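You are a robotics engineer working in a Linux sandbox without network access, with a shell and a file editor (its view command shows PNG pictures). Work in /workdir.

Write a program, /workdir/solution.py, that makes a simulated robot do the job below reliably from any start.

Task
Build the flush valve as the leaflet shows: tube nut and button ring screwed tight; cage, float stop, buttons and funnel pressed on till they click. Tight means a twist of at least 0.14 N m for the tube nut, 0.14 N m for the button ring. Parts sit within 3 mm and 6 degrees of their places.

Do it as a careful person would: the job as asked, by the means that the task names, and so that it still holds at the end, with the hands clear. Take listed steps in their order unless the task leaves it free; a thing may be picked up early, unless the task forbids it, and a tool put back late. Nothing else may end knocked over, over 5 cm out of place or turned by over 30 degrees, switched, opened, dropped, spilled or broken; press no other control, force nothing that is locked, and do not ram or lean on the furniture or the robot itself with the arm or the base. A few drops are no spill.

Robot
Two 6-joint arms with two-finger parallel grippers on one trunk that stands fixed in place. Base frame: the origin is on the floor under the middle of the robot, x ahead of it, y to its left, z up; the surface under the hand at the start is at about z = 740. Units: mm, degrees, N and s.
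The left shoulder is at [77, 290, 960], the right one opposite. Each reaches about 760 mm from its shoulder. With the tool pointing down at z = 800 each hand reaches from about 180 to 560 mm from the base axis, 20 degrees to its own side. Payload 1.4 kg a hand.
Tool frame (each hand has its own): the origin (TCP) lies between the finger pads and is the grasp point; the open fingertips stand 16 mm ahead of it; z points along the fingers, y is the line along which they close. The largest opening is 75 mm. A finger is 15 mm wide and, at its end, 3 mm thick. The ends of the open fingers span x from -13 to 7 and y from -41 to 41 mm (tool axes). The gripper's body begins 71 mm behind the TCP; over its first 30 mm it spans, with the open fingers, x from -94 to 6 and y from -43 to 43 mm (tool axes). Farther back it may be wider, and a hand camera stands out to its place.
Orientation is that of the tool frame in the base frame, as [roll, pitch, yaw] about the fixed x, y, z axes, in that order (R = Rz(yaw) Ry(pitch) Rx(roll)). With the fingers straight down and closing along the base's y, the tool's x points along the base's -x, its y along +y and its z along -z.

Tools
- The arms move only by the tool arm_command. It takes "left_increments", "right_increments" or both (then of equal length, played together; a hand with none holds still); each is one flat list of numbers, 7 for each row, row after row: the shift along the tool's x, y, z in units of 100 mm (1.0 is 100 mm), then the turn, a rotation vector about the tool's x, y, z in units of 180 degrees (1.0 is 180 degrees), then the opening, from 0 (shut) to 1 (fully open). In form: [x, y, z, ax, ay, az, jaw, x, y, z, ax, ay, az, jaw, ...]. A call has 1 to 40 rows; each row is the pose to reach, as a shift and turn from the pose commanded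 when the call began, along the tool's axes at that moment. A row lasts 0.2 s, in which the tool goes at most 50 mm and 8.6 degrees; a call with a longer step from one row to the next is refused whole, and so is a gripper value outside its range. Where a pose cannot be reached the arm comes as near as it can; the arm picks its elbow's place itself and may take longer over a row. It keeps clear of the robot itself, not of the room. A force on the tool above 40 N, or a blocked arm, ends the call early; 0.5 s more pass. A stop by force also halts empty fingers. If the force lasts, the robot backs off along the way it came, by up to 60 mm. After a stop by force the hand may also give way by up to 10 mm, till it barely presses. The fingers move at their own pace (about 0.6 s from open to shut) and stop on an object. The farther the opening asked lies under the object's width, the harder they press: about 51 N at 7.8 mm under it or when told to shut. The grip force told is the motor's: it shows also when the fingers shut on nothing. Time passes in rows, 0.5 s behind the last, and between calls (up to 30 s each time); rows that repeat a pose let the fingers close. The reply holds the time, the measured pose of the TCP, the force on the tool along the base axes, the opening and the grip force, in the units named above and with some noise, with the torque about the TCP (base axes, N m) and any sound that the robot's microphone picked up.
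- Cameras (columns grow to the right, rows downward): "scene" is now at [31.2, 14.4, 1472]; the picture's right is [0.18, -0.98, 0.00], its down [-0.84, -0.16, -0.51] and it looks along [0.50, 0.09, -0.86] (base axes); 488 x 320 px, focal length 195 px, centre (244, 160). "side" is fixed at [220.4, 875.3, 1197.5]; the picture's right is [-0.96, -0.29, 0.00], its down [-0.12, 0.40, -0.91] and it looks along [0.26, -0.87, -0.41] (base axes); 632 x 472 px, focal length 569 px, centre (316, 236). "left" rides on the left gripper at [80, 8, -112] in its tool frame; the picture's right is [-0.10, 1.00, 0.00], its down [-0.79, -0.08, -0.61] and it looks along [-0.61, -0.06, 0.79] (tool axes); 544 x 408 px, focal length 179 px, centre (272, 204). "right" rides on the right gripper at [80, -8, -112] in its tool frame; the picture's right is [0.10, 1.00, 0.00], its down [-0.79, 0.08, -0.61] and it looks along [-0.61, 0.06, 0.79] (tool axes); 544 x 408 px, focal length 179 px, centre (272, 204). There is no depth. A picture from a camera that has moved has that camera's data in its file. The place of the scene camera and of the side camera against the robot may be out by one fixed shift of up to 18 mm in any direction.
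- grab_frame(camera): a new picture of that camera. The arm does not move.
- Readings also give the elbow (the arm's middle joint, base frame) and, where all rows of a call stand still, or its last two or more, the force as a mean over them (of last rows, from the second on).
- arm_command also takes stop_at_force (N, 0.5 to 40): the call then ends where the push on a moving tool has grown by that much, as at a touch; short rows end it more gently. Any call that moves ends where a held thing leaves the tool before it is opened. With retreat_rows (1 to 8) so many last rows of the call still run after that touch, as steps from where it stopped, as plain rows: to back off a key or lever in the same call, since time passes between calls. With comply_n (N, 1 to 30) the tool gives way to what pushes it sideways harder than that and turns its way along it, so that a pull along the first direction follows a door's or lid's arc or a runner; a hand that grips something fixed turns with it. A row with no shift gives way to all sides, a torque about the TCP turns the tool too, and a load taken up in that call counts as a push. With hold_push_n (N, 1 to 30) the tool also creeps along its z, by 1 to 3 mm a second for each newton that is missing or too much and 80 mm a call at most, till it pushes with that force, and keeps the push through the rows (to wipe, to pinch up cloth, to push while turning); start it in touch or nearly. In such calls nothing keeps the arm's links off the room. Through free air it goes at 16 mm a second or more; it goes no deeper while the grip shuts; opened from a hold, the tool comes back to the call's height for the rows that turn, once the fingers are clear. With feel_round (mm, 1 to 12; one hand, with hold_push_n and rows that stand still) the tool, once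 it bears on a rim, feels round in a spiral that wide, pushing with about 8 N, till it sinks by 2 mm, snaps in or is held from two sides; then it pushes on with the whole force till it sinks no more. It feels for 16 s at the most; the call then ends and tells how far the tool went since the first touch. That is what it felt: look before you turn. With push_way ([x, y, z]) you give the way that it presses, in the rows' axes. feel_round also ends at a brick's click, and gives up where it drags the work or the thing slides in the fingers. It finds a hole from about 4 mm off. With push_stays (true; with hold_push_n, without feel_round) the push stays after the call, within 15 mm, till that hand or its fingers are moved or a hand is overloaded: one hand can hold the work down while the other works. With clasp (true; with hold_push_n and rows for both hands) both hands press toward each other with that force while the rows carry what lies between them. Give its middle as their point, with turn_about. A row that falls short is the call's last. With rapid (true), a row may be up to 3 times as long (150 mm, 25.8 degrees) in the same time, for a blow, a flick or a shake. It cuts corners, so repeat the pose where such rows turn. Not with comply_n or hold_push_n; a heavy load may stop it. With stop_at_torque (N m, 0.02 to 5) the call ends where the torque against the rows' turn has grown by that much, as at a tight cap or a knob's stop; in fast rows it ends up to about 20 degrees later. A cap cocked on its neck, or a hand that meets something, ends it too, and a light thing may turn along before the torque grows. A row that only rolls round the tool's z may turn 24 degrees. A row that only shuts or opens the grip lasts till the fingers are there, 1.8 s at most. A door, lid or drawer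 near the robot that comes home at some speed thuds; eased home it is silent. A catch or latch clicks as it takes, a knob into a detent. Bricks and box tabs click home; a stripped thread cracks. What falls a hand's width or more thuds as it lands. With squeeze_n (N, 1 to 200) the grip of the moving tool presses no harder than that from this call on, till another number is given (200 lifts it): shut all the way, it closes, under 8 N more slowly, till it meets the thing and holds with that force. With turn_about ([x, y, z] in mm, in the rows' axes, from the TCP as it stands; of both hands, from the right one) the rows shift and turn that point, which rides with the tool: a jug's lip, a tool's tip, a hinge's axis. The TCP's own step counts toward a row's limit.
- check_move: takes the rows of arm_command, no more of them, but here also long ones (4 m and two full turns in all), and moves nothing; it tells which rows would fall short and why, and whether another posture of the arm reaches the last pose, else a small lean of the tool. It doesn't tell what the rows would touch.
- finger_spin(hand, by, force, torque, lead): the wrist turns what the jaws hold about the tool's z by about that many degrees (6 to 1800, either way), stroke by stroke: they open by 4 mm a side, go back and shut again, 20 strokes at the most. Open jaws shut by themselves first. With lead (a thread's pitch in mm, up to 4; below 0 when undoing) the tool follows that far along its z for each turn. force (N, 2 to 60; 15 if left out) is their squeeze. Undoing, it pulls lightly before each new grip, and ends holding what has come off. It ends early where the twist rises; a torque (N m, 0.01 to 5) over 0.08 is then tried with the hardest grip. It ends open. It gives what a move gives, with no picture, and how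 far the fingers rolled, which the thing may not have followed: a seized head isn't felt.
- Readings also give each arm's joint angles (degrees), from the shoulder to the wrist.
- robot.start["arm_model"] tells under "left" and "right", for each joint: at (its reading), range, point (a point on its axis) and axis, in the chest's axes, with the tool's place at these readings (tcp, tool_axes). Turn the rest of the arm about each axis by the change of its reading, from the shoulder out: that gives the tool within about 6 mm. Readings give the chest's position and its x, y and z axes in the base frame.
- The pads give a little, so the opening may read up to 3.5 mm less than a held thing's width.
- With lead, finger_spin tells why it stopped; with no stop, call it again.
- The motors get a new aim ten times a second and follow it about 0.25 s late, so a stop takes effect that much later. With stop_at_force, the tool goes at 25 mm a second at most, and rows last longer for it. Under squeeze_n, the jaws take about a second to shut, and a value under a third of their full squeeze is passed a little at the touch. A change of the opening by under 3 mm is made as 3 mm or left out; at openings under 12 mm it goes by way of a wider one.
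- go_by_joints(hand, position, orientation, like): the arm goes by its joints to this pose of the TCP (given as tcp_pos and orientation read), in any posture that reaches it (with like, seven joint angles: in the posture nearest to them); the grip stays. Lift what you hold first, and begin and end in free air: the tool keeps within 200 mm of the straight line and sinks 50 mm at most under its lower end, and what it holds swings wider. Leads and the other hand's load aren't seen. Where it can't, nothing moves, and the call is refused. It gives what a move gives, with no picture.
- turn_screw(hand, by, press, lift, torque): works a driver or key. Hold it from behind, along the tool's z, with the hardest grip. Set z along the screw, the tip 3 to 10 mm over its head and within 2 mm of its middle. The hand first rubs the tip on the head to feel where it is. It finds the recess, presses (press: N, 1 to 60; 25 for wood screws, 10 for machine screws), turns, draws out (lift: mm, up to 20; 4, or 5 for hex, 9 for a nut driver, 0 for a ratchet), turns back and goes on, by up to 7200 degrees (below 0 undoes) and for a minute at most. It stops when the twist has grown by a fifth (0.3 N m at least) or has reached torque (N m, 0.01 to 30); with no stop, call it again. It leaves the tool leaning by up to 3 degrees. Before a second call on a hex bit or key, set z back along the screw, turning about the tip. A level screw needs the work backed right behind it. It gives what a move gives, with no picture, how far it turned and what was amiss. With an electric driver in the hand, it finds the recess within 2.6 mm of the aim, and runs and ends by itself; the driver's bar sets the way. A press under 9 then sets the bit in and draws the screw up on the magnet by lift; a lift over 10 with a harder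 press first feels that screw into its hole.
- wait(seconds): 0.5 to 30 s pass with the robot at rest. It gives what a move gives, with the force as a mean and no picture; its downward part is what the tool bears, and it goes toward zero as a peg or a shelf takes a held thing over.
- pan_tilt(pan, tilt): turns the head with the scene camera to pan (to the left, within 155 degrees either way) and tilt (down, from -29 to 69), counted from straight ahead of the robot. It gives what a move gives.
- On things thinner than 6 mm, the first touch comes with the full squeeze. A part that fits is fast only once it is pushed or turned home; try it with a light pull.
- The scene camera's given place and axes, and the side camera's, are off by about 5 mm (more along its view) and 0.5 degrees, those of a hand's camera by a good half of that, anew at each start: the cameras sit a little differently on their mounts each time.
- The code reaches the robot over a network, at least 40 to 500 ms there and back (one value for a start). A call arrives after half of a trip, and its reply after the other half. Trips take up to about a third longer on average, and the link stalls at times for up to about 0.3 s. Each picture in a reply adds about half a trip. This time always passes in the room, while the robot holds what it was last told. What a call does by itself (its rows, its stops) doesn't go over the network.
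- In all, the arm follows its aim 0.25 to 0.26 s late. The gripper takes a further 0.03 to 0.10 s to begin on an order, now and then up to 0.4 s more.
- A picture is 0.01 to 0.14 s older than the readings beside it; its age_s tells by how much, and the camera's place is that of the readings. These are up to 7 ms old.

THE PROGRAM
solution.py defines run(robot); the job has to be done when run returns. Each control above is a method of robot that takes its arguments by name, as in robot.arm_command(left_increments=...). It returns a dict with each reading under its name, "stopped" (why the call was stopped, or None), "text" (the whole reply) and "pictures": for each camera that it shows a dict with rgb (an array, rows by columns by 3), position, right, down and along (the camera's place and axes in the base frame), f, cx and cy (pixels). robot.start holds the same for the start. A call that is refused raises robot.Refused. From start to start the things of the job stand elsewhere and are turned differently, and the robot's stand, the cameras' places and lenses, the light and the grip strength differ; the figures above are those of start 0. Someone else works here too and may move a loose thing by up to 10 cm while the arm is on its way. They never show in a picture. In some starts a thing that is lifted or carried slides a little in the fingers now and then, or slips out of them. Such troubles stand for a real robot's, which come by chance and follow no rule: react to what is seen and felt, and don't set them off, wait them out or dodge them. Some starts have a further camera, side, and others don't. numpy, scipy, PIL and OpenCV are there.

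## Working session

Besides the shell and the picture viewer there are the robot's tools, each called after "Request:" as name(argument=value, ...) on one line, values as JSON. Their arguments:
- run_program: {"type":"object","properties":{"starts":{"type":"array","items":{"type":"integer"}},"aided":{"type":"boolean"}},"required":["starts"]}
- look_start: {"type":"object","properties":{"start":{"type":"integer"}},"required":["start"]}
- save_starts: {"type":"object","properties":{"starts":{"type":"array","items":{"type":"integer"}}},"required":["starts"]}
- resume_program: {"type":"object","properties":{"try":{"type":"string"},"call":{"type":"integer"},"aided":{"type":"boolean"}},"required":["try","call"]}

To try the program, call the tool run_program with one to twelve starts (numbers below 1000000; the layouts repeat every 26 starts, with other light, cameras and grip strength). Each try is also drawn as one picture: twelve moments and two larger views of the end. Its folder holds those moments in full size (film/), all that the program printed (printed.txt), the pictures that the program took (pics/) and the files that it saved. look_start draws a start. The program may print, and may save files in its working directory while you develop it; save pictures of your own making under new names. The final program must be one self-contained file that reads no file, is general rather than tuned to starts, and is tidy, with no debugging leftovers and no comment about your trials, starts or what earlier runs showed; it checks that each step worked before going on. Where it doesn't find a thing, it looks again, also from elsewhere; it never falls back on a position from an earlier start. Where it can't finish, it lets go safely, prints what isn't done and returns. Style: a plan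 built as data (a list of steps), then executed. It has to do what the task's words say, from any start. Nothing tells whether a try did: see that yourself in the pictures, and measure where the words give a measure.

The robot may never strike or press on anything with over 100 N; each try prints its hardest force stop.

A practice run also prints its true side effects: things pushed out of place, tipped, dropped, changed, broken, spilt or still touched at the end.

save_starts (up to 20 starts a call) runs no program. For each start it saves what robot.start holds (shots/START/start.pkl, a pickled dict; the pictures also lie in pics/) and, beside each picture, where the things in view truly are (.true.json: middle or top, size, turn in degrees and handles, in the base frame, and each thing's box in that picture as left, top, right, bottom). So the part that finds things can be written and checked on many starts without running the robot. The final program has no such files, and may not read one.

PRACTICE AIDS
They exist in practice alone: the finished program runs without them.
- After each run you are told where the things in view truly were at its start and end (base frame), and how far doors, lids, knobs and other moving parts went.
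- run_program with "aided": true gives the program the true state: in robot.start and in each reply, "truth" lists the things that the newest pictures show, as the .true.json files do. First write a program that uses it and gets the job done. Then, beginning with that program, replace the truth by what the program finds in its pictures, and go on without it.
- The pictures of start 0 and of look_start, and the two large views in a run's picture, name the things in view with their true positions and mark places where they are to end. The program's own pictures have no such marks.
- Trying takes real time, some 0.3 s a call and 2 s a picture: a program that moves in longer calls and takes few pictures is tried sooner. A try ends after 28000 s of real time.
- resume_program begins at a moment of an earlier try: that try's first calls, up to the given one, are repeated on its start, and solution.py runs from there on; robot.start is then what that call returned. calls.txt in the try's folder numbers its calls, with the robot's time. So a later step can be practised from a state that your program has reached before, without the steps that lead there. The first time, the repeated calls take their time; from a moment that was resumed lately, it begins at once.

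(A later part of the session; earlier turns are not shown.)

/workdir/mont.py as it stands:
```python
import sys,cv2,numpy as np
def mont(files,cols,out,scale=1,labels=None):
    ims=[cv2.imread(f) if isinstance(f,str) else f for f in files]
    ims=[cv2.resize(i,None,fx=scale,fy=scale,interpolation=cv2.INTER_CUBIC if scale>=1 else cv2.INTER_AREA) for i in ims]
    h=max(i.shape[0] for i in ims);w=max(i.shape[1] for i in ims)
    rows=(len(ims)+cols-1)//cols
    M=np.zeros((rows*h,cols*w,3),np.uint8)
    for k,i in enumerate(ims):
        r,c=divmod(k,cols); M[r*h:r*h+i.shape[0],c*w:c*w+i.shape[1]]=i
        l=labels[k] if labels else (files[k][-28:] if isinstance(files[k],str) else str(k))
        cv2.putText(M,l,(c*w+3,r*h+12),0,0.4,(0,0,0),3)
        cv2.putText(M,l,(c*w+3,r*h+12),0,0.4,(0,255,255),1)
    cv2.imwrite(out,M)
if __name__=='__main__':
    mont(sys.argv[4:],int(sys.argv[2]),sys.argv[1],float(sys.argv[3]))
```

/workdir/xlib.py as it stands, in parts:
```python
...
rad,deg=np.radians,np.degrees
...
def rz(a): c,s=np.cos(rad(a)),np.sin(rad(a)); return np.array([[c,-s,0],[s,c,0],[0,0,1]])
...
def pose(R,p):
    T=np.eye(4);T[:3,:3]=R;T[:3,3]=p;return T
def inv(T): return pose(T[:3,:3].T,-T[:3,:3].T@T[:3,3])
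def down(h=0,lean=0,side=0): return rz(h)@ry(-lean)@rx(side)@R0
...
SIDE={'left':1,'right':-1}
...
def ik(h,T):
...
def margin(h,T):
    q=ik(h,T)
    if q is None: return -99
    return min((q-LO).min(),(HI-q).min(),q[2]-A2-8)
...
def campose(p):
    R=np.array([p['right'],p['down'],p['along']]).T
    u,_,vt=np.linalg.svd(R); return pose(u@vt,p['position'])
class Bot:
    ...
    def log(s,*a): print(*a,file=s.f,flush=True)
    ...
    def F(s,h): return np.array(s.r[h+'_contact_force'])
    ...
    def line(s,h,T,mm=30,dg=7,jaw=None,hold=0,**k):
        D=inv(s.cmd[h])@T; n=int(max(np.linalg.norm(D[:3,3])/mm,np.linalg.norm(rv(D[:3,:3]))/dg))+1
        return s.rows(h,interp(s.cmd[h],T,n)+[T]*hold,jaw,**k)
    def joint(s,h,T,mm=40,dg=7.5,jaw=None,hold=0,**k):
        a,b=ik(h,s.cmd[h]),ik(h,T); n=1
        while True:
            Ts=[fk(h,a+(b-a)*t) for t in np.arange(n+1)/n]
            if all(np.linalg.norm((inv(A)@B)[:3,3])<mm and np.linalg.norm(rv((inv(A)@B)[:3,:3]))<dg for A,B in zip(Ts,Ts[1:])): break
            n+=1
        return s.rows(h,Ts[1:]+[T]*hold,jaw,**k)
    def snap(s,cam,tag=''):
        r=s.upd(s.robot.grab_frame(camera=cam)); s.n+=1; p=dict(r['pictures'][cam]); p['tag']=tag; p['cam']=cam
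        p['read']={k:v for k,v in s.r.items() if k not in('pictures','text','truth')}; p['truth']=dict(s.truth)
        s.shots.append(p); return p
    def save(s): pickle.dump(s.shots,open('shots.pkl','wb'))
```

View /workdir/v/a.png

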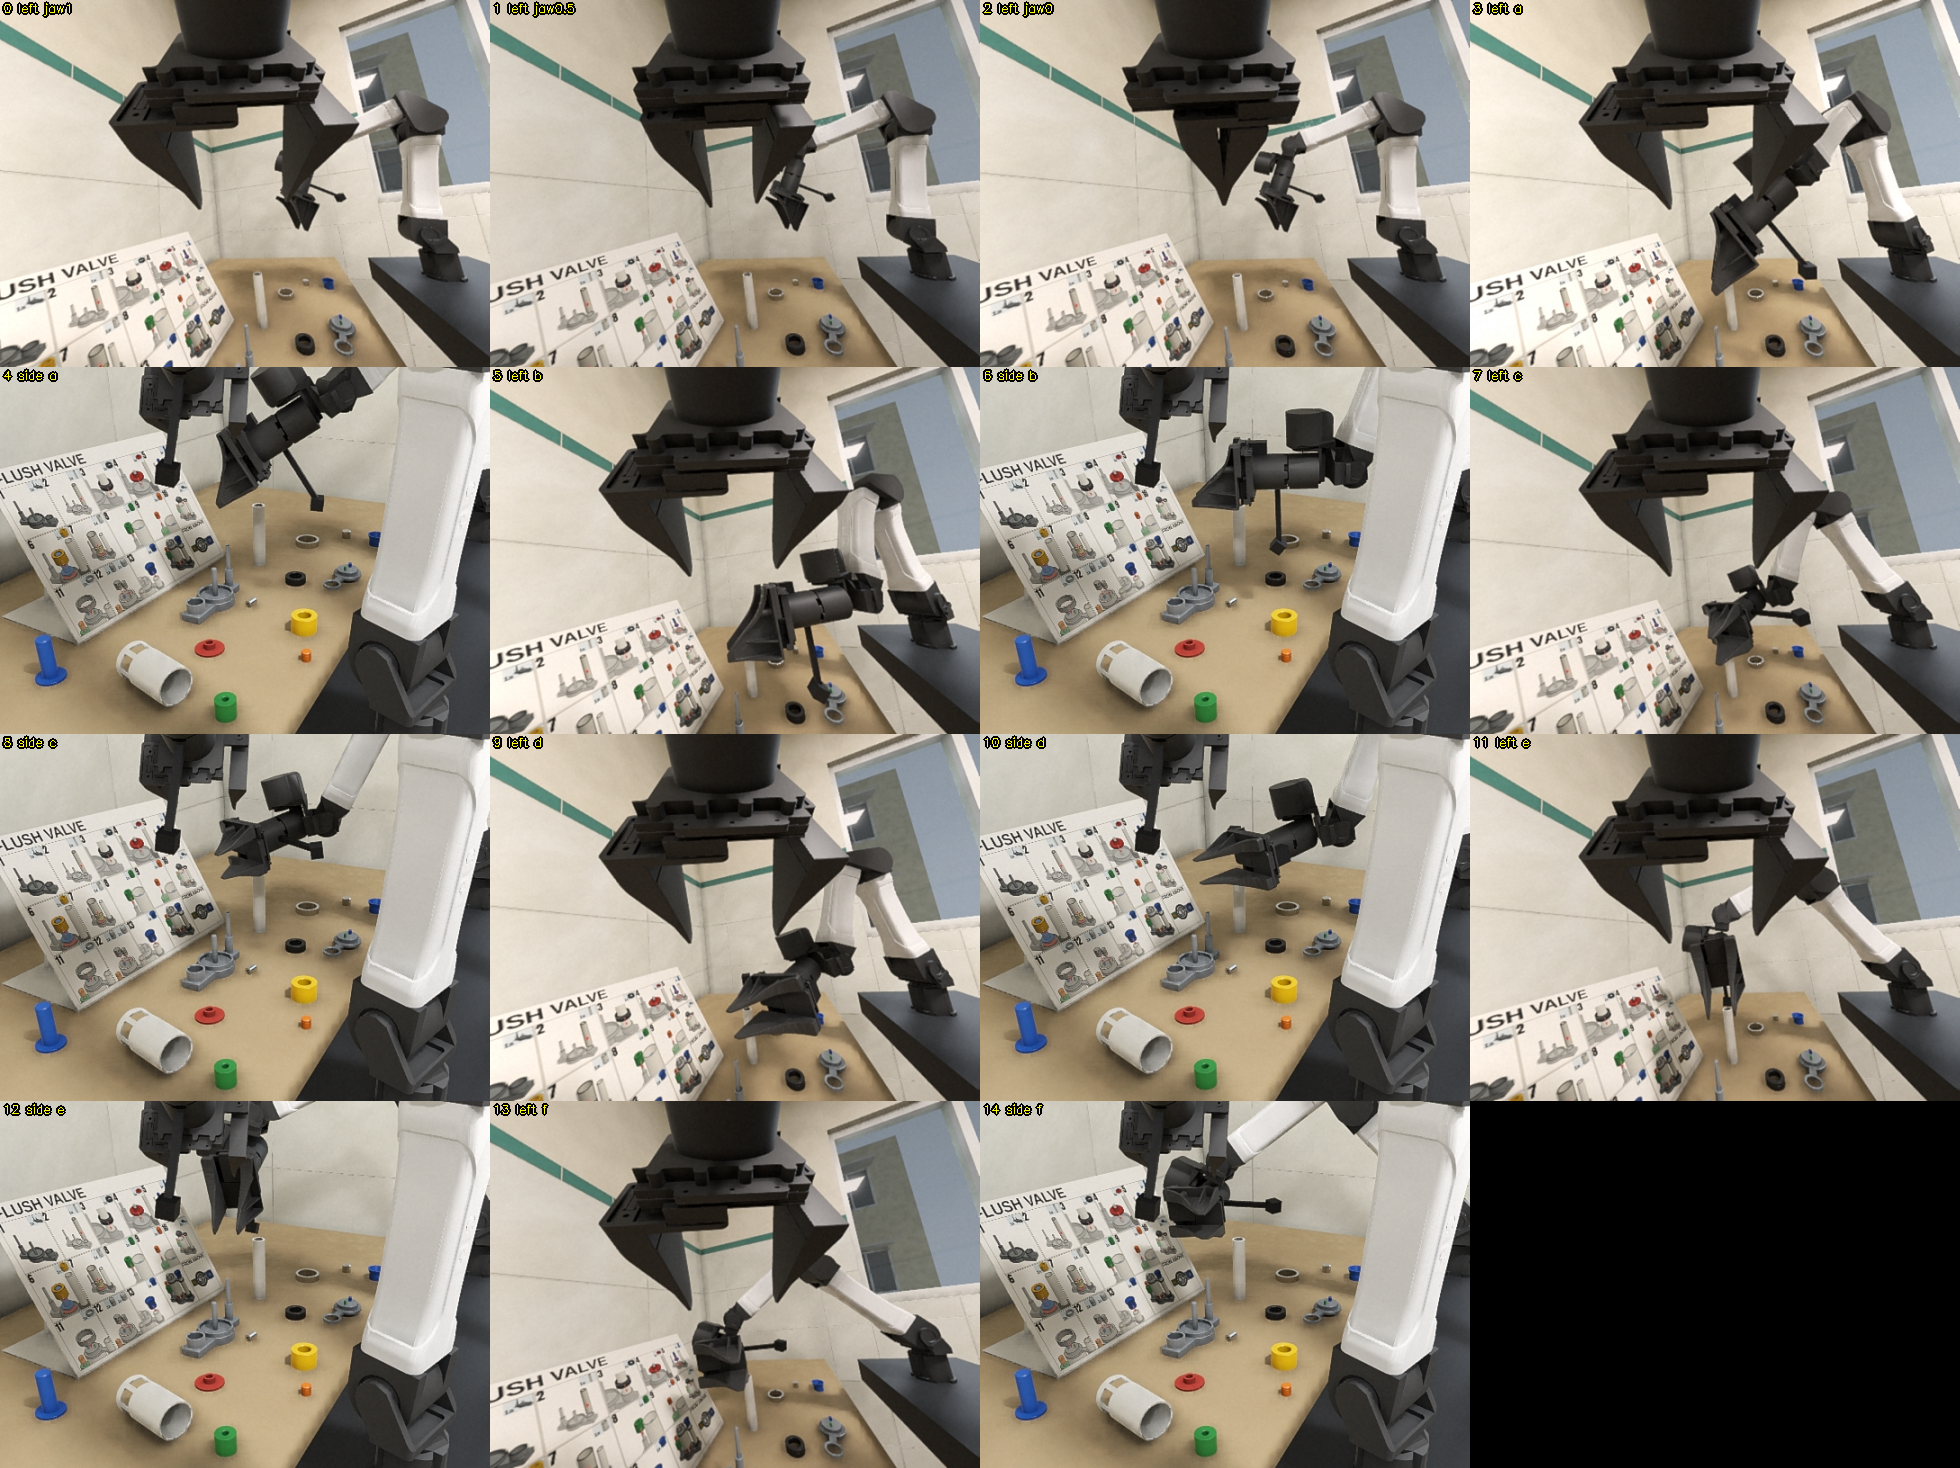

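```bash
cd /workdir; python3 - <<'E'
import pickle,cv2,numpy as np
from xlib import *
S=pickle.load(open('runs/006_start1/shots.pkl','rb'))
def grid(im,x0,y0,x1,y1,k,step=20):
    c=cv2.resize(im[y0:y1,x0:x1,::-1],None,fx=k,fy=k,interpolation=cv2.INTER_CUBIC)
    c=(255*(c/255.)**0.6).astype(np.uint8)
    for x in range((x0//step+1)*step,x1,step):
        cv2.putText(c,str(x),(int((x-x0)*k)-10,12),0,0.4,(0,0,255),1)
        for y in range((y0//step+1)*step,y1,step): cv2.circle(c,(int((x-x0)*k),int((y-y0)*k)),1,(0,0,255),-1)
    for y in range((y0//step+1)*step,y1,step): cv2.putText(c,str(y),(0,int((y-y0)*k)+4),0,0.4,(0,0,255),1)
    return c
a=grid(S[0]['rgb'],0,0,544,408,2.5)
p=[s for s in S if s['cam']=='side' and s['tag']=='b'][0]
# rectify side view onto the tool x-z plane of the right hand
T=pose(Rot.from_euler('xyz',p['read']['right_orientation'],degrees=True).as_matrix(),p['read']['right_tcp_pos'])
C=inv(campose(p))@T
zz,xx=np.meshgrid(np.arange(50,-290,-0.25),np.arange(-150,110,0.25))
P=np.stack([xx,0*xx+18,zz],-1)@C[:3,:3].T+C[:3,3]
b=cv2.remap(p['rgb'][...,::-1],(P[...,0]/P[...,2]*p['f']+p['cx']-.5).astype('f'),(P[...,1]/P[...,2]*p['f']+p['cy']-.5).astype('f'),cv2.INTER_CUBIC)
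b=(255*(b/255.)**0.6).astype(np.uint8)
for z in range(40,-290,-20):
    cv2.putText(b,str(z),((50-z)*4-10,12),0,0.4,(0,0,255),1)
    for x in range(-140,110,20): cv2.circle(b,((50-z)*4,(x+150)*4),2,(0,0,255),-1); cv2.putText(b,str(x),(0,(x+150)*4),0,0.4,(0,0,255),1)
cv2.imwrite('v/a.png',a);cv2.imwrite('v/b.png',b)
E
```

```text
(no output)
```

View /workdir/v/a.png

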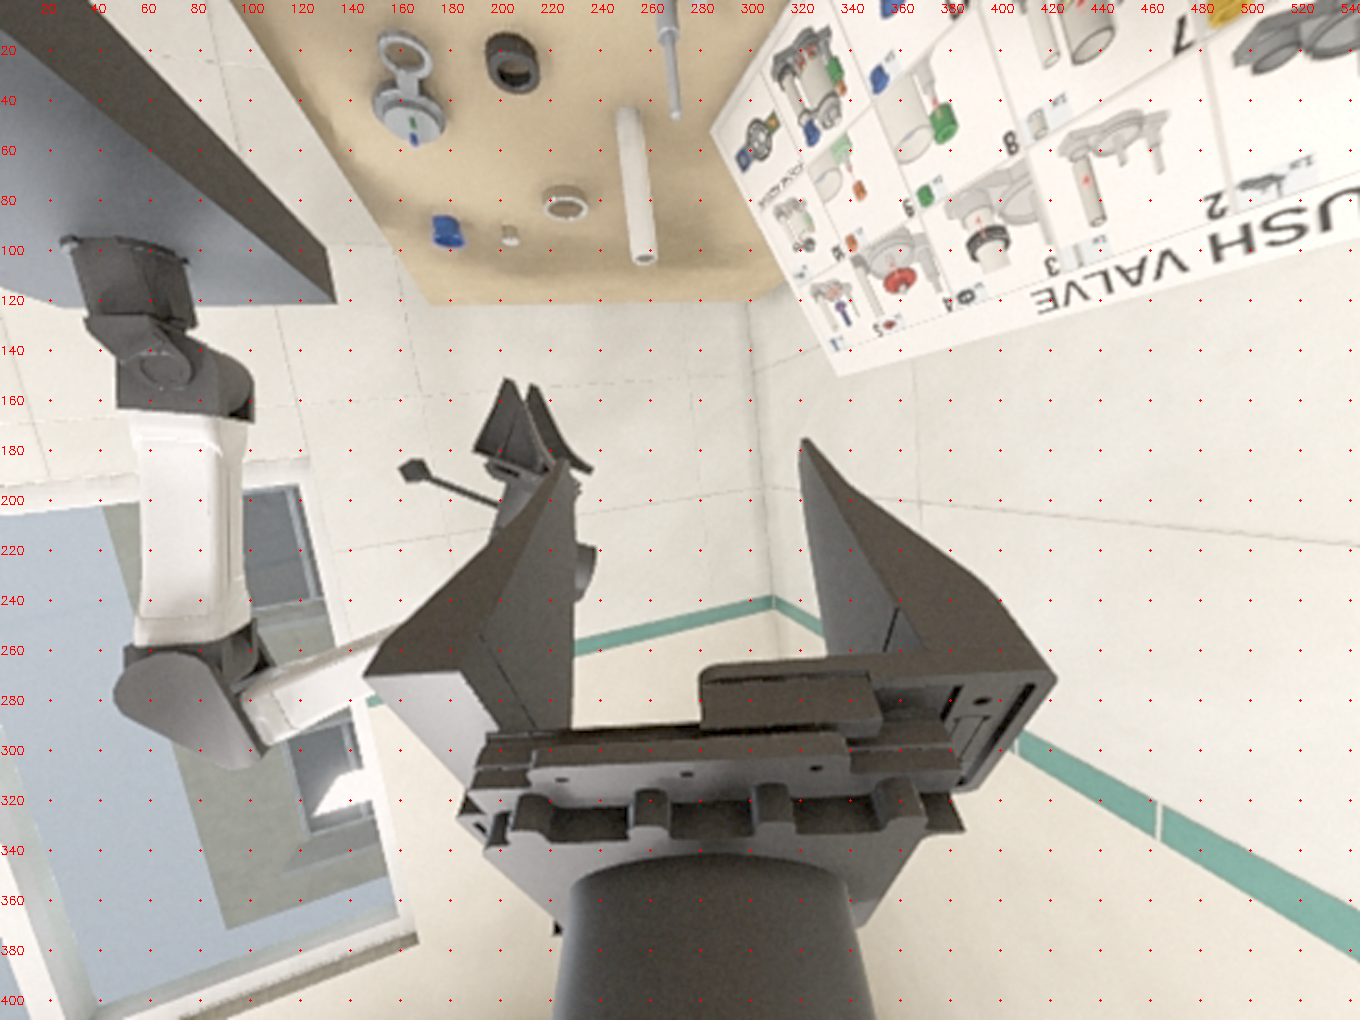

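View /workdir/v/b.png

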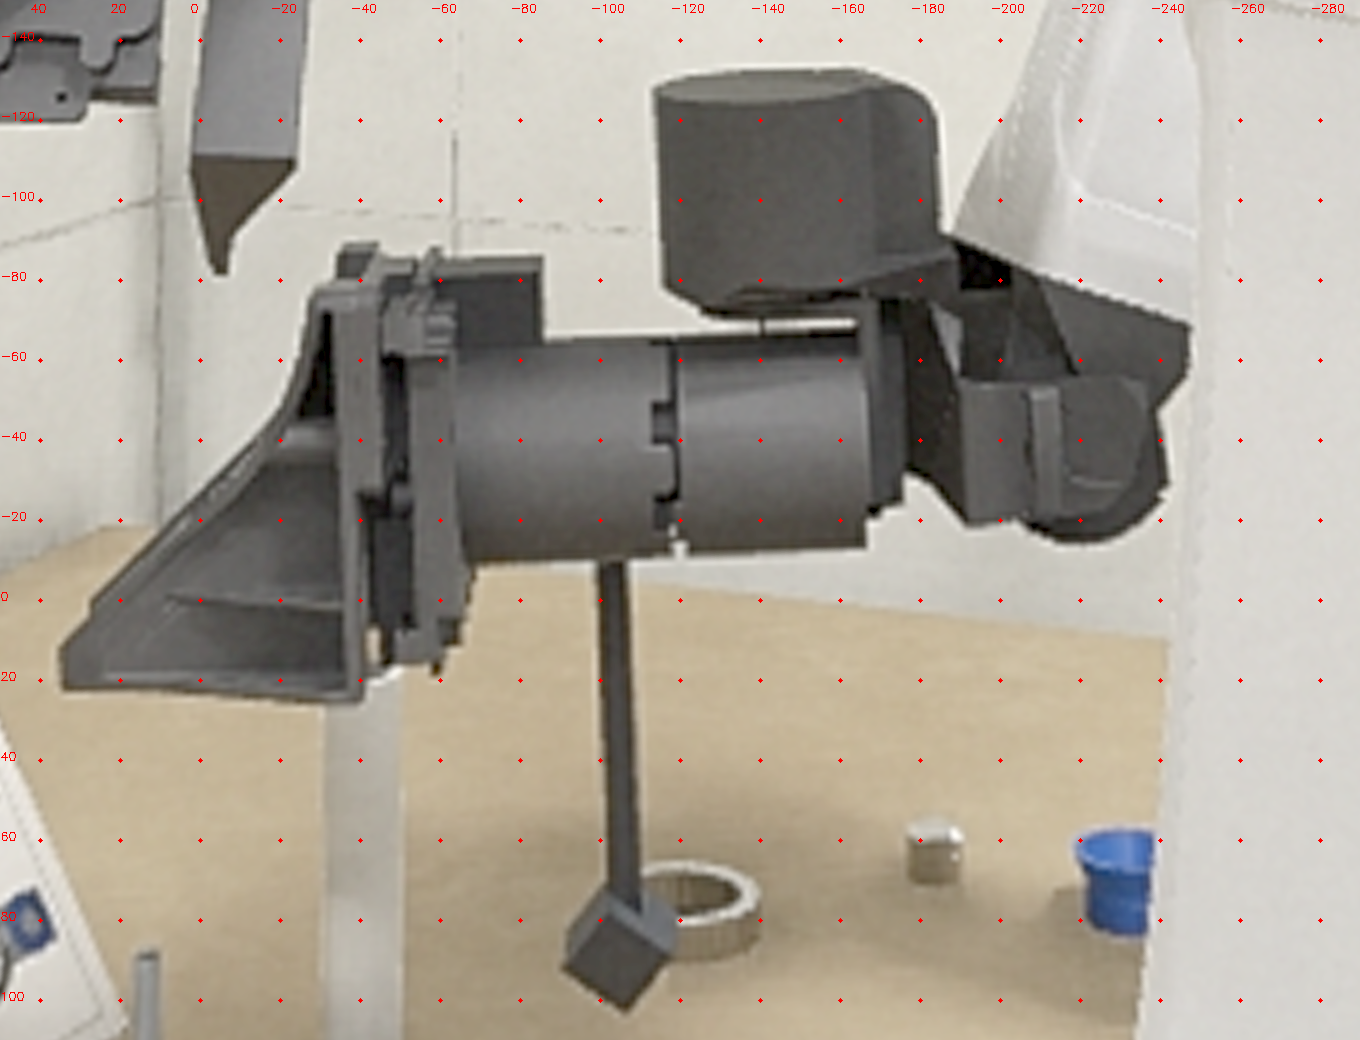

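```bash
cd /workdir; cat > solution.py <<'E'
import sys; sys.path.insert(0,'/workdir')
from xlib import *
BASE={h:np.array([60,300*SIDE[h]]) for h in SIDE}
def settle(b,h,T,n=2):
    for i in range(n):
        E=inv(b.T(h))@T
        if np.linalg.norm(E[:3,3])<0.7: break
        b.line(h,b.cmd[h]@E,hold=1)
def run(robot):
    b=Bot(robot); T0=dict(b.truth)
    park={h:pose(down(0,20),[330,380*SIDE[h],1000]) for h in SIDE}
    for h in SIDE: b.joint(h,park[h])
    for n,t in T0.items():
        if n=='leaflet': continue
        c=np.array(t['centre']); h='left' if c[1]>0 else 'right'; o='left' if h=='right' else 'right'; s=SIDE[h]
        az=deg(np.arctan2(*(c[:2]-BASE[h])[::-1])); hd=az; z=max(756,t['foot_top_z'][1]-8)
        if n in('valve foot',): continue
        if t['tilt']>45 or n=='valve cover':
            hd=t['yaw']+(90 if n!='valve cover' else 0); hd=az+(hd-az+90)%180-90; z=max(760,c[2]+6)
            if n=='valve cover': c=c-26*rz(t['yaw'])[:,0]
        for lean in range(0,40,5):
            G=pose(down(hd,lean),[c[0],c[1],max(z,760)]); A=G.copy(); A[2,3]=915
            if margin(h,A)>2: break
        b.log(n,h,hd,lean)
        b.joint(h,A,jaw=1); B=G.copy(); B[2,3]+=35; b.line(h,B,hold=1); settle(b,h,B); b.snap(h,n+' above')
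        C=b.cmd[h].copy(); C[2,3]-=35; b.line(h,C,mm=10,hold=1,stop_at_force=8)
        b.log('  at',b.T(h)[:3,3]-G[:3,3],b.F(h))
        b.line(h,b.cmd[h],jaw=0,hold=5,squeeze_n=20); b.log('  open',b.r[h+'_opening'],b.r[h+'_gripper_force']); Gc=b.cmd[h].copy()
        b.snap(h,n+' shut')
        b.line(h,A,hold=1); b.snap(h,n+' held')
        V=pose(down(s*70,80),[400,10*s,1070]); P=V[:3,:3]@[78,0,-22]+V[:3,3]
        b.joint(h,pose(down(-s*20,80)@rz(s*90),P+[-40,s*120,0]))
        b.joint(o,V,jaw=0)
        for k,R in dict(side=down(-s*20,85)@rz(s*90),obl=down(-s*60,85)@rz(s*90),under=down(-s*95,85)@rz(s*90)).items():
            T=pose(R,P)
            if margin(h,T)<2: b.log('  no',k,ik(h,T)); continue
            b.joint(h,T,hold=2); b.snap(o,n+' '+k)
        b.joint(o,park[o],jaw=1)
        b.joint(h,A); C=Gc.copy(); C[2,3]+=2; b.line(h,C,mm=15,hold=1); b.line(h,b.cmd[h],jaw=1,hold=3); b.line(h,A); b.joint(h,park[h])
        b.save()
E
python3 - <<'E'
from xlib import *
for h in SIDE:
  s=SIDE[h];V=pose(down(s*70,80),[400,10*s,1070]); P=V[:3,:3]@[78,0,-22]+V[:3,3]
  R=down(-s*20,85)@rz(s*90); print(h,P,V[:3,3],R[:,0],ik(h,pose(R,P)),ik(h,pose(down(-s*95,85)@rz(s*90),P)))
E
```

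```text
left [387.96 -23.09 997.01] [ 400.   10. 1070.] [ 0.34  0.94 -0.  ] [ 62.94  18.92 133.53 -55.63 132.74 -85.36] [  27.32   16.07  135.06  -48.15   22.84 -101.99]
right [387.96  23.09 997.01] [ 400.  -10. 1070.] [ 0.34 -0.94 -0.  ] [ 62.94  18.92 133.53 -55.63 132.74 -85.36] [  27.32   16.07  135.06  -48.15   22.84 -101.99]
```

```bash
cd /workdir; sed -i 's/@rz(s\*90)/@rz(-s*90)/g' solution.py
```

```text
(no output)
```

Request:
run_program(starts=[1], aided=true)

```text
start 1: the program ran to its end; ended at 651 s after 312 calls; force stops 0; side effects: none; picture: runs/007_start1/film.png
truly, at the start (base frame, mm): valve foot middle [487.0, -53.0, 790.0], turned 89.0 degrees; valve seal middle [415.0, 79.0, 747.0], turned 35.0 degrees; valve piston middle [589.0, 240.0, 774.0], turned 112.0 degrees; ring float middle [299.0, -40.0, 755.0], turned -25.0 degrees; overflow tube middle [493.0, -258.0, 807.0], turned -94.0 degrees; side float middle [311.0, 207.0, 754.0], turned -119.0 degrees; valve cover middle [301.0, -242.0, 755.0], turned 80.0 degrees; tube nut middle [386.0, -207.0, 747.0], turned 53.0 degrees; valve cage middle [431.0, 199.0, 768.0], turned -107.0 degrees; float stop middle [262.0, 42.0, 748.0], turned -90.0 degrees; button ring middle [440.0, -407.0, 747.0], turned 142.0 degrees; large flush button middle [370.0, -490.0, 749.0], turned 126.0 degrees; small flush button middle [421.0, -80.0, 747.0], turned 78.0 degrees; overflow funnel middle [291.0, -475.0, 753.0], turned 124.0 degrees; leaflet middle [693.0, -58.0, 873.0], turned -94.0 degrees
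truly, at the end (base frame, mm): valve foot middle [520.0, -53.0, 790.0], turned 65.0 degrees; valve seal middle [415.0, 77.0, 747.0], turned 36.0 degrees; valve piston middle [613.0, 316.0, 774.0], turned 109.0 degrees; ring float middle [307.0, -45.0, 755.0], turned -24.0 degrees; overflow tube middle [560.0, -305.0, 753.0], turned -122.0 degrees; side float middle [311.0, 203.0, 754.0], turned -118.0 degrees; valve cover middle [299.0, -243.0, 755.0], turned 79.0 degrees; tube nut middle [386.0, -207.0, 747.0], turned 53.0 degrees; valve cage middle [429.0, 185.0, 769.0], turned -107.0 degrees; float stop middle [260.0, 37.0, 748.0], turned -87.0 degrees; button ring middle [442.0, -405.0, 747.0], turned 142.0 degrees; large flush button middle [375.0, -482.0, 749.0], turned 123.0 degrees; small flush button middle [421.0, -80.0, 747.0], turned 78.0 degrees; overflow funnel middle [297.0, -469.0, 753.0], turned 122.0 degrees
```

```bash
cd /workdir; cut -c1-250 runs/007_start1/log.txt | head -70; python3 - <<'E'
import pickle,cv2,numpy as np
from mont import mont
S=pickle.load(open('runs/007_start1/shots.pkl','rb'))
S=[s for s in S if s['tag'].split()[-1] in('side','obl','under')]
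mont([s['rgb'][:200,172:372][::-1,::-1,::-1].copy() for s in S],9,'v/a.png',1.05,[f"{s['tag']}" for i,s in enumerate(S)])
E
```

```text
valve seal left -31.903717799801996 0
  at [-0.1 -0.1  0.8] [0.5 0.5 0.7]
  open 23.8 16.0
valve piston left -6.470922399494187 20
  EXTRA 62.5 {'stopped': "stopped in row 1 (left hand): the force on the tool changed by as much as was asked; the commanded pose now lies on the row's line, as far along as the tool got", 'stopped in row 1 (left hand)': "the force on the tool change
STOP stopped in row 1 (left hand): the force on the tool changed by as much as was asked; the commanded pose now lies on the row's line, as far along as the tool got
  at [-0.6  0.8 30.6] [-0.5 -1.  -1. ]
  open 0.0 0.1
ring float right 47.40982324027282 0
  at [0.  0.2 0.1] [-2.2 -0.8  1.8]
  open 42.8 16.9
overflow tube right 5.540226500149069 0
  EXTRA 160.7 {'stopped': "stopped in row 1 (right hand): the force on the tool changed by as much as was asked; the commanded pose now lies on the row's line, as far along as the tool got", 'stopped in row 1 (right hand)': "the force on the tool cha
STOP stopped in row 1 (right hand): the force on the tool changed by as much as was asked; the commanded pose now lies on the row's line, as far along as the tool got
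  at [-0.4 -0.7 31.6] [-2.3  0.2 -0.2]
  open 0.0 0.0
side float left -20.330571081536764 0
  at [ 0.  -0.6  0.7] [-0.7 -0.9  0.6]
  open 29.3 16.0
valve cover right 80.0 0
  at [ 0.21 -1.19  2.1 ] [-0.2  0.3  1.6]
  open 57.1 17.8
tube nut right 15.922180432374414 0
  EXTRA 311.1 {'stopped': "stopped in row 4 (right hand): the force on the tool changed by as much as was asked; the commanded pose now lies on the row's line, as far along as the tool got", 'stopped in row 4 (right hand)': "the force on the tool cha
STOP stopped in row 4 (right hand): the force on the tool changed by as much as was asked; the commanded pose now lies on the row's line, as far along as the tool got
  at [-52.   -5.5  -1.3] [ 3.1  0.9 -0.4]
  open 0.2 0.1
valve cage left -17.0 0
  at [1.9 1.4 1.5] [-0.5  0.3  0.1]
  open 56.5 17.1
float stop left -51.940983428742584 0
  at [ 0.8 -2.1  0.8] [ 0.5 -0.9  0.7]
  open 15.1 17.0
button ring right -15.726102060590437 0
  at [1.3 1.1 2. ] [ 1.6 -0.4 -0.1]
  open 55.1 16.1
large flush button right -31.504266719204193 0
  at [ 1.1 -1.8  1.3] [-0.1 -0.9  0.5]
  open 20.3 16.5
small flush button right -12.0 0
  EXTRA 559.5 {'stopped': "stopped in row 4 (right hand): the force on the tool changed by as much as was asked; the commanded pose now lies on the row's line, as far along as the tool got", 'stopped in row 4 (right hand)': "the force on the tool cha
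STOP stopped in row 4 (right hand): the force on the tool changed by as much as was asked; the commanded pose now lies on the row's line, as far along as the tool got
  at [-1.   2.9 17.8] [0.7 0.4 0.4]
  open 0.7 58.3
overflow funnel right -37.14668669802178 0
  at [-0.6 -0.1  0. ] [-0.1  0.2  0.7]
  open 39.6 16.6
```

View /workdir/v/a.png

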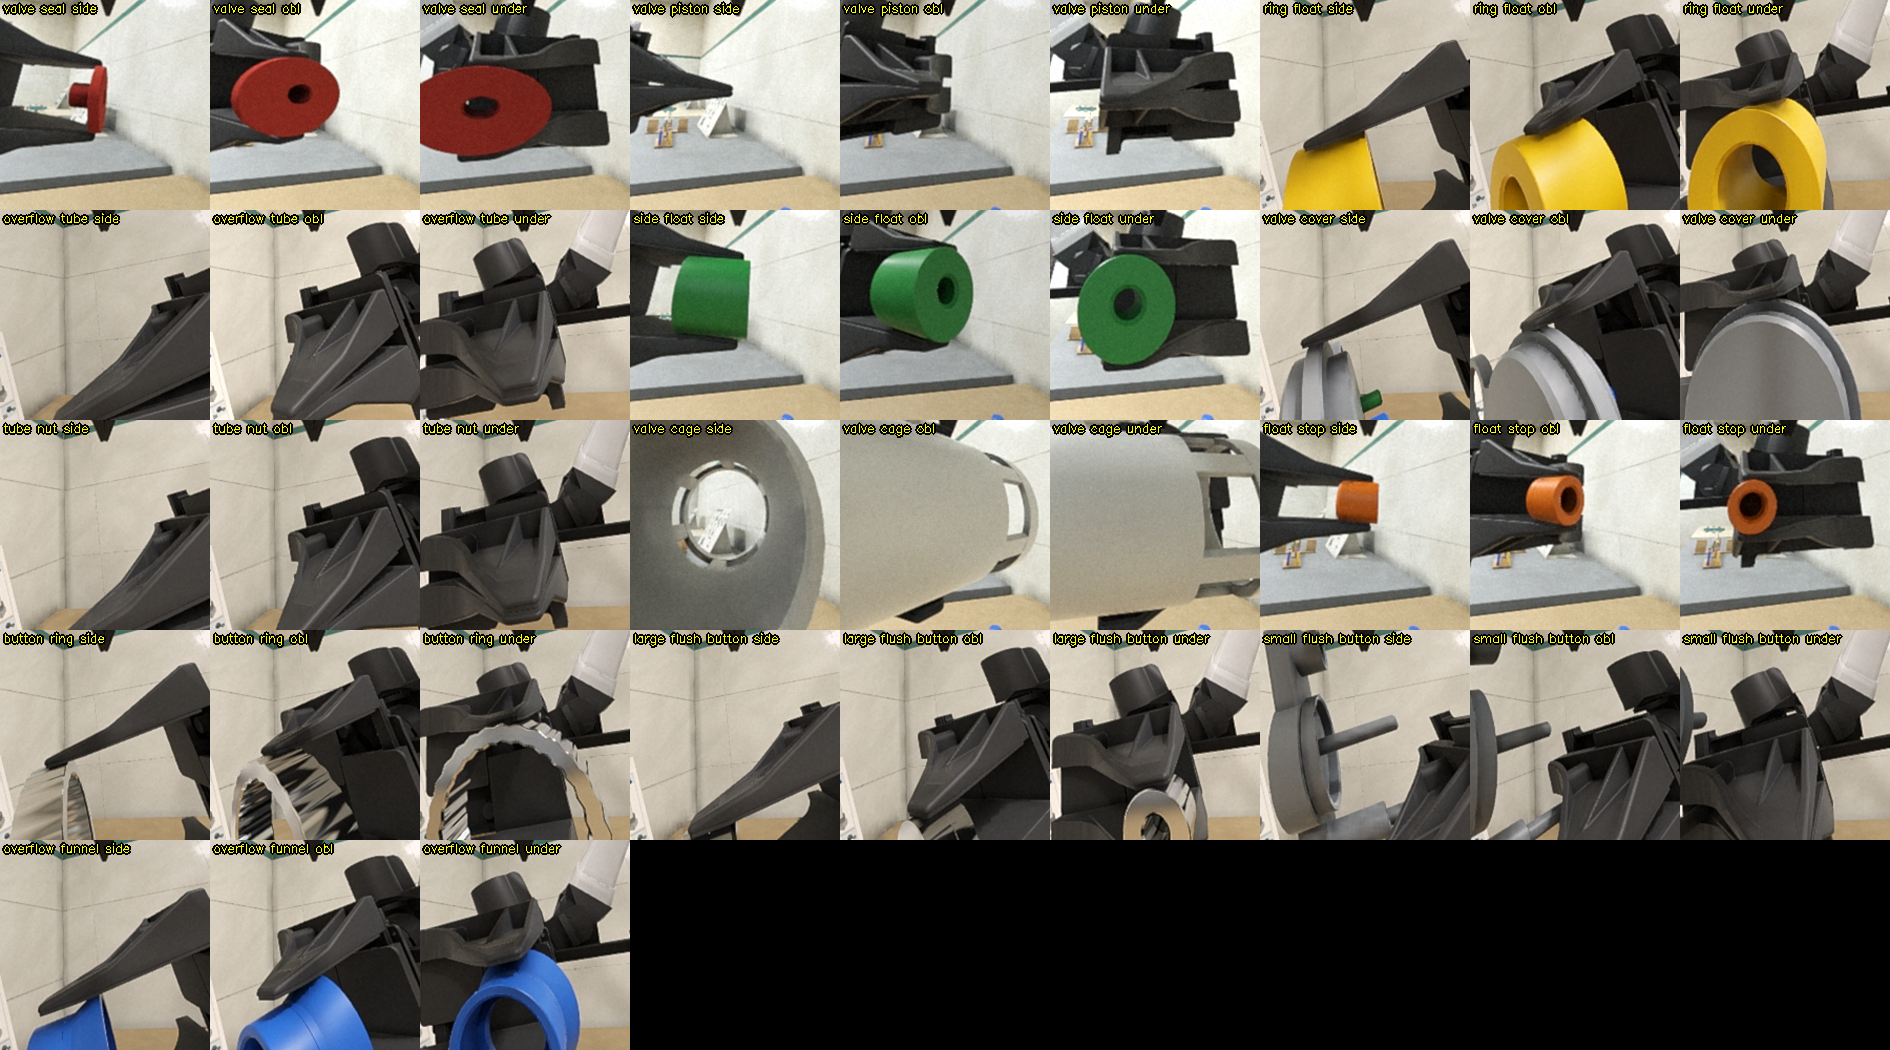

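```bash
cd /workdir; python3 - <<'E'
import pickle,cv2,numpy as np
from mont import mont
S=pickle.load(open('runs/007_start1/shots.pkl','rb'))
D={s['tag']:s for s in S}
L=[]
for t,(x,y) in {'valve seal side':(290,110),'valve seal under':(300,100),'side float obl':(290,120),'float stop obl':(290,120),'ring float under':(290,60),'valve cover side':(310,60),'valve cover obl':(310,60),'large flush button under':(260,60),'overflow funnel obl':(290,60),'overflow funnel under':(290,60),'button ring under':(280,60),'valve cage side':(270,110)}.items():
    L.append((t,D[t]['rgb'][y-60:y+60,x-70:x+70][::-1,::-1,::-1].copy()))
mont([l[1] for l in L],4,'v/a.png',3.2,[l[0] for l in L])
S=[s for s in S if s['tag'].split()[-1] in('above','shut')]
mont([s['rgb'][80:300,150:400][::-1,::-1,::-1].copy() for s in S],7,'v/b.png',1.05,[f"{s['tag']}" for i,s in enumerate(S)])
E
```

```text
(no output)
```

View /workdir/v/a.png

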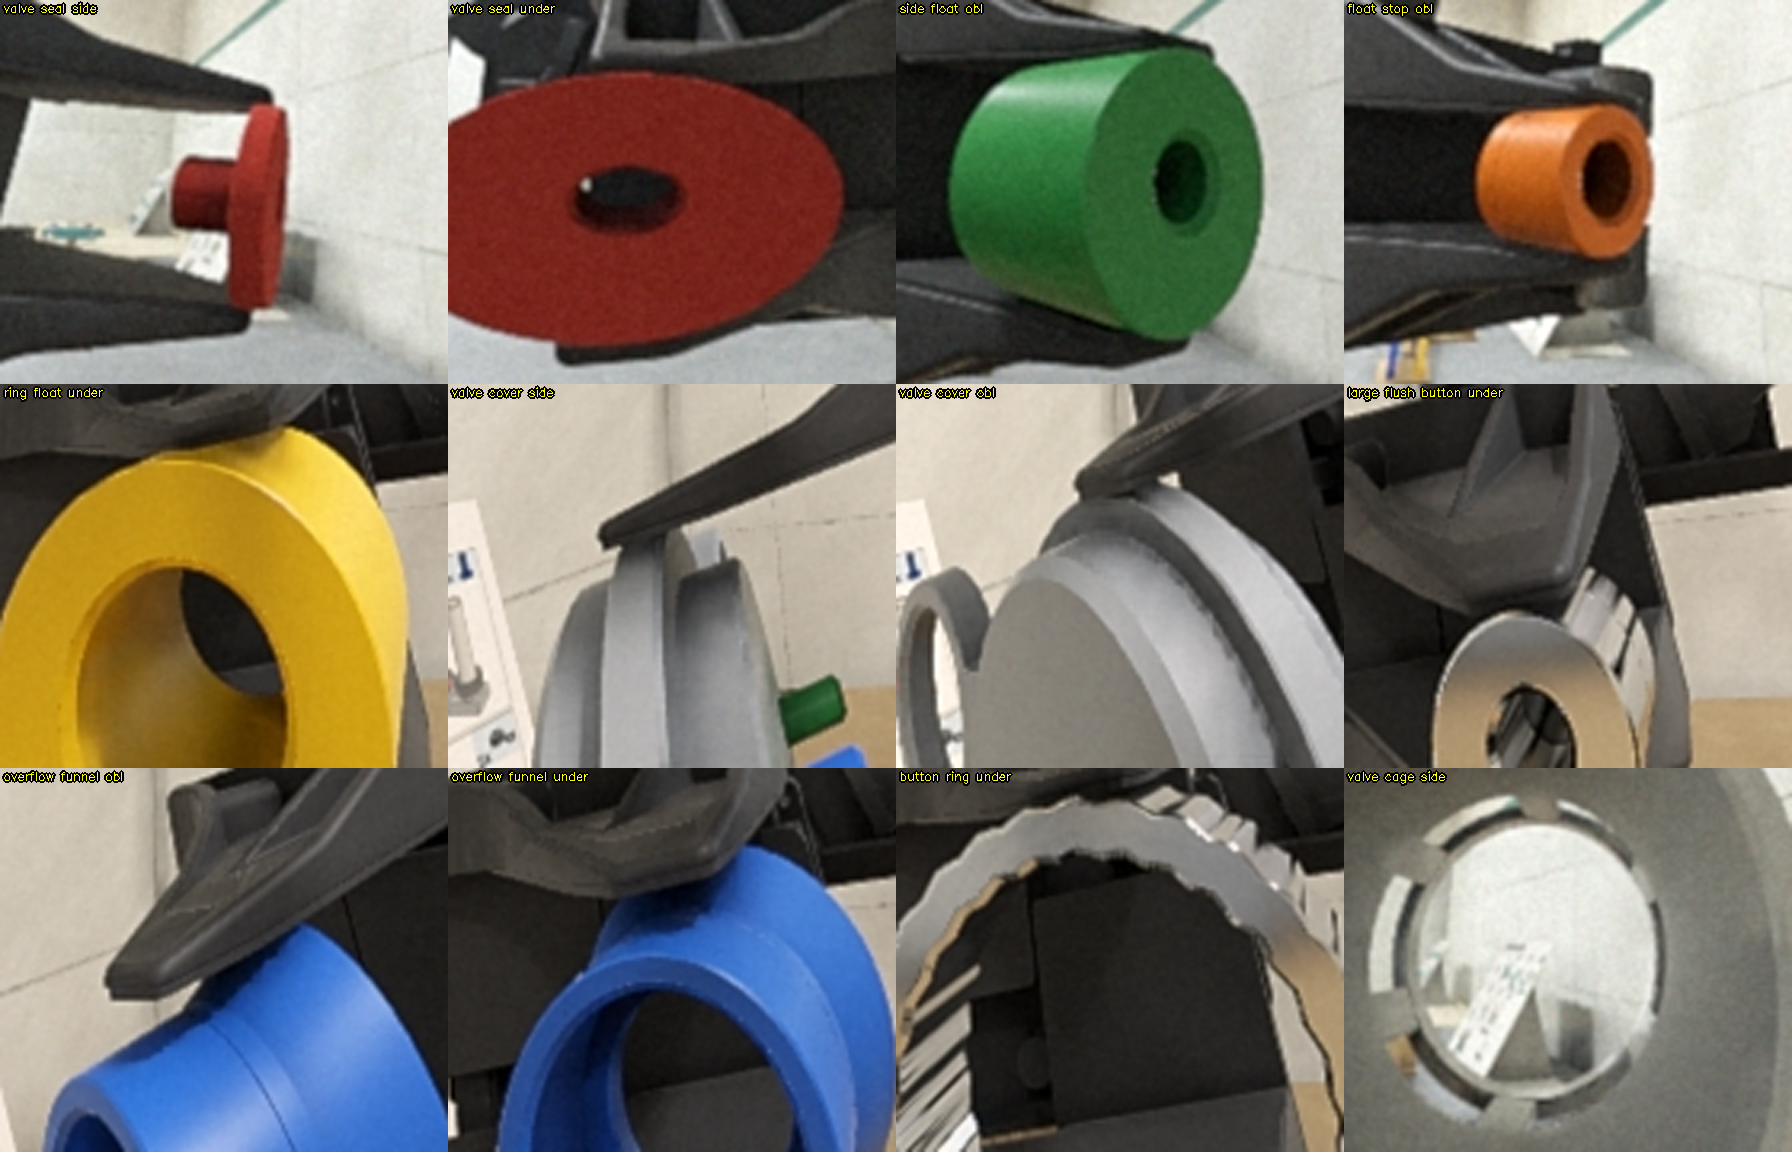

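View /workdir/v/b.png

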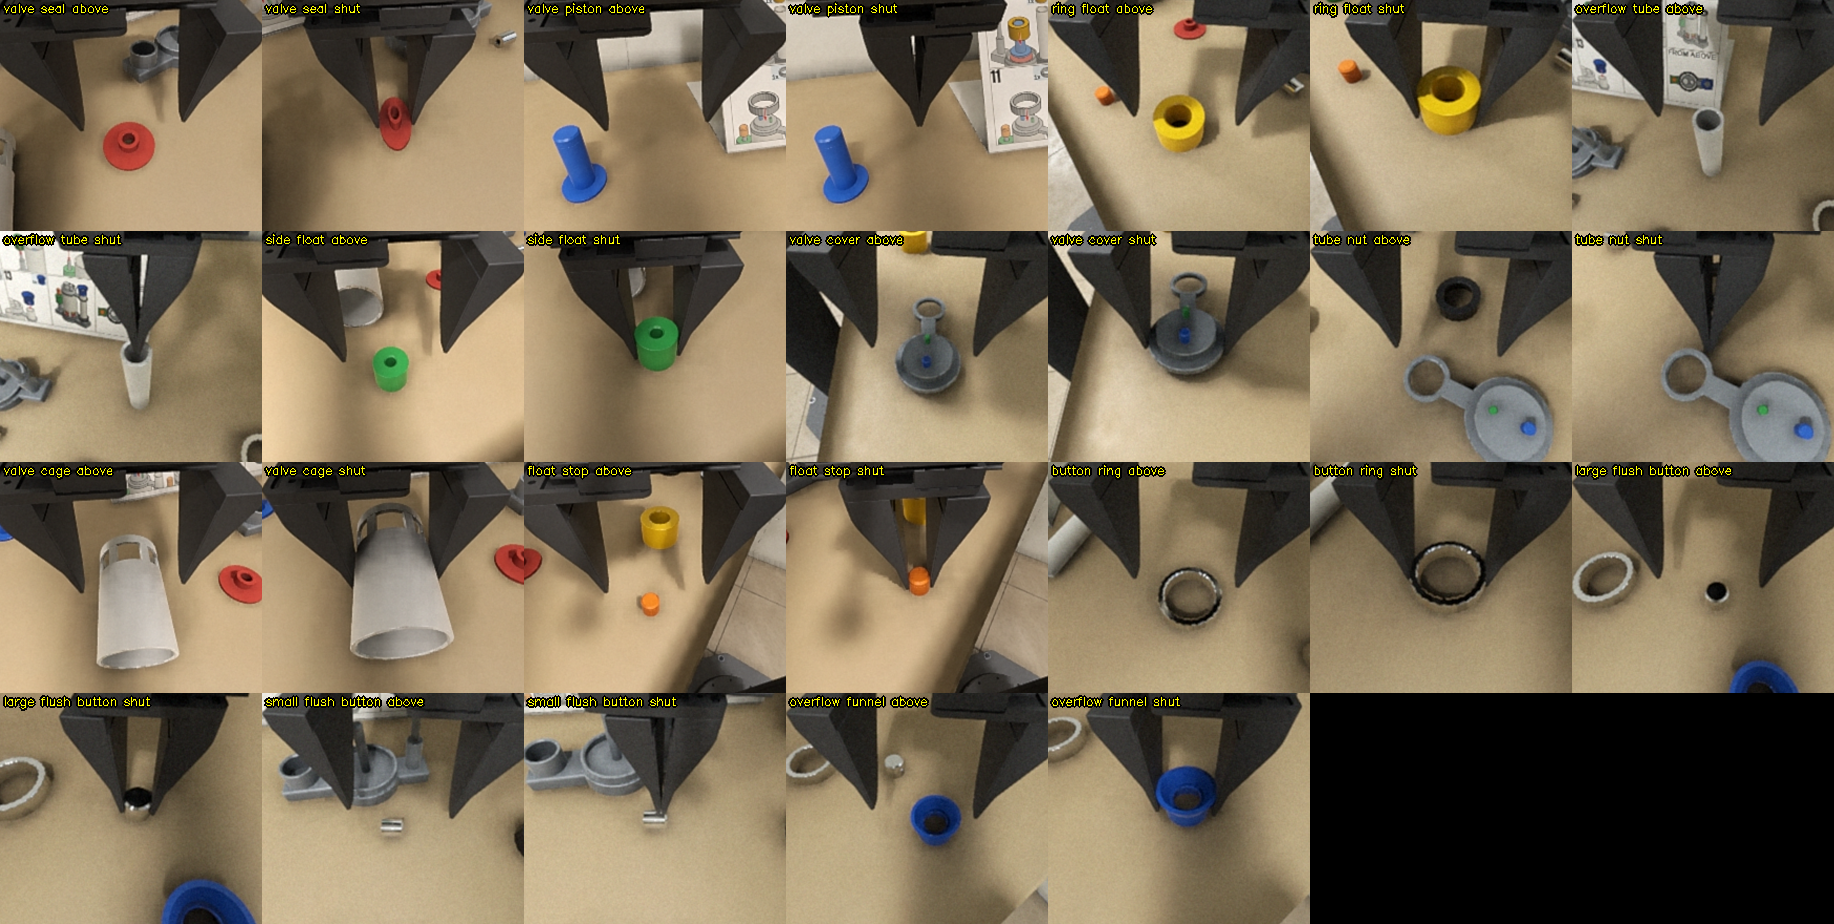

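```bash
cd /workdir; python3 - <<'E'
import pickle,cv2,numpy as np
S=pickle.load(open('runs/007_start1/shots.pkl','rb'))
for s in S:
    if s['tag'].startswith(('tube nut','valve cover under','overflow tube a','overflow tube sh')):
        r=s['read'];print(s['tag'],r['time_s'],r['right_tcp_pos'],r['right_orientation'],r['right_joint angles'],r['right_contact_force'],s['truth']['overflow tube']['centre'],s['truth']['tube nut']['centre'])
E
grep -h STOP runs/007_start1/log.txt | sort | uniq -c; grep -c . runs/007_start1/log.txt; awk '$2>285 && $2<320' runs/007_start1/calls.txt | tr '\n' ';'
```

```text
overflow tube above 159.2 [492.9, -257.6, 899.4] [-180.0, -0.2, -174.6] [5.6, 52.0, 0.0, 48.0, 80.2, 90.0, 0.2] [3.0, 0.1, 0.9] [493.0, -258.0, 807.0] [386.0, -207.0, 747.0]
overflow tube shut 167.3 [493.5, -257.9, 899.2] [-179.9, 0.2, -174.4] [5.6, 51.6, 0.0, 48.5, 79.7, 90.1, 0.0] [-2.1, -0.2, -0.8] [493.0, -258.0, 807.0] [386.0, -207.0, 747.0]
valve cover under 282.8 [386.7, 24.9, 994.9] [95.5, 0.3, -175.2] [23.0, 29.4, 0.0, 112.9, -35.2, 19.0, 73.4] [-1.7, -0.4, 0.0] [493.0, -258.0, 807.0] [386.0, -207.0, 747.0]
tube nut above 308.7 [334.7, -212.2, 773.7] [176.9, -11.1, -164.4] [15.8, 39.0, 0.0, 105.4, 46.7, 86.8, 0.2] [2.2, 0.0, 0.9] [560.0, -305.0, 753.0] [386.0, -207.0, 747.0]
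tube nut shut 317.7 [333.8, -212.9, 756.7] [176.7, -11.6, -164.6] [15.7, 41.7, 0.0, 105.7, 44.1, 86.6, 0.3] [0.1, 0.1, 0.6] [560.0, -305.0, 753.0] [386.0, -207.0, 747.0]
tube nut held 320.2 [385.8, -208.6, 910.0] [179.6, -0.1, -164.7] [15.4, 25.8, 0.0, 88.8, 65.5, 89.6, 0.1] [4.5, 1.4, 0.0] [560.0, -305.0, 753.0] [386.0, -207.0, 747.0]
tube nut side 330.5 [389.0, 20.4, 994.8] [95.1, -0.2, 109.4] [50.1, 10.4, 0.0, 146.7, -61.3, 120.5, 93.2] [-0.5, -2.1, 0.3] [560.0, -305.0, 753.0] [386.0, -207.0, 747.0]
tube nut obl 333.3 [388.4, 21.1, 997.5] [94.6, -0.4, 149.3] [29.0, 15.6, 0.0, 139.5, -59.8, 59.8, 87.7] [-0.7, 0.2, 0.4] [560.0, -305.0, 753.0] [386.0, -207.0, 747.0]
tube nut under 335.9 [388.9, 21.3, 998.4] [94.3, 0.3, -175.6] [22.5, 29.7, 0.0, 113.7, -39.7, 18.6, 76.7] [-2.0, 0.0, -0.5] [560.0, -305.0, 753.0] [386.0, -207.0, 747.0]
      1 STOP stopped in row 1 (left hand): the force on the tool changed by as much as was asked; the commanded pose now lies on the row's line, as far along as the tool got
      1 STOP stopped in row 1 (right hand): the force on the tool changed by as much as was asked; the commanded pose now lies on the row's line, as far along as the tool got
      2 STOP stopped in row 4 (right hand): the force on the tool changed by as much as was asked; the commanded pose now lies on the row's line, as far along as the tool got
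47
140 286.7 s arm_command;141 292.1 s arm_command;142 295.2 s arm_command;143 297.1 s arm_command;144 299.0 s arm_command;145 302.2 s arm_command;146 304.2 s arm_command;147 306.2 s arm_command;148 307.5 s arm_command;149 308.7 s arm_command;150 309.0 s grab_frame;151 311.1 s arm_command;152 317.7 s arm_command;153 317.9 s grab_frame;
```

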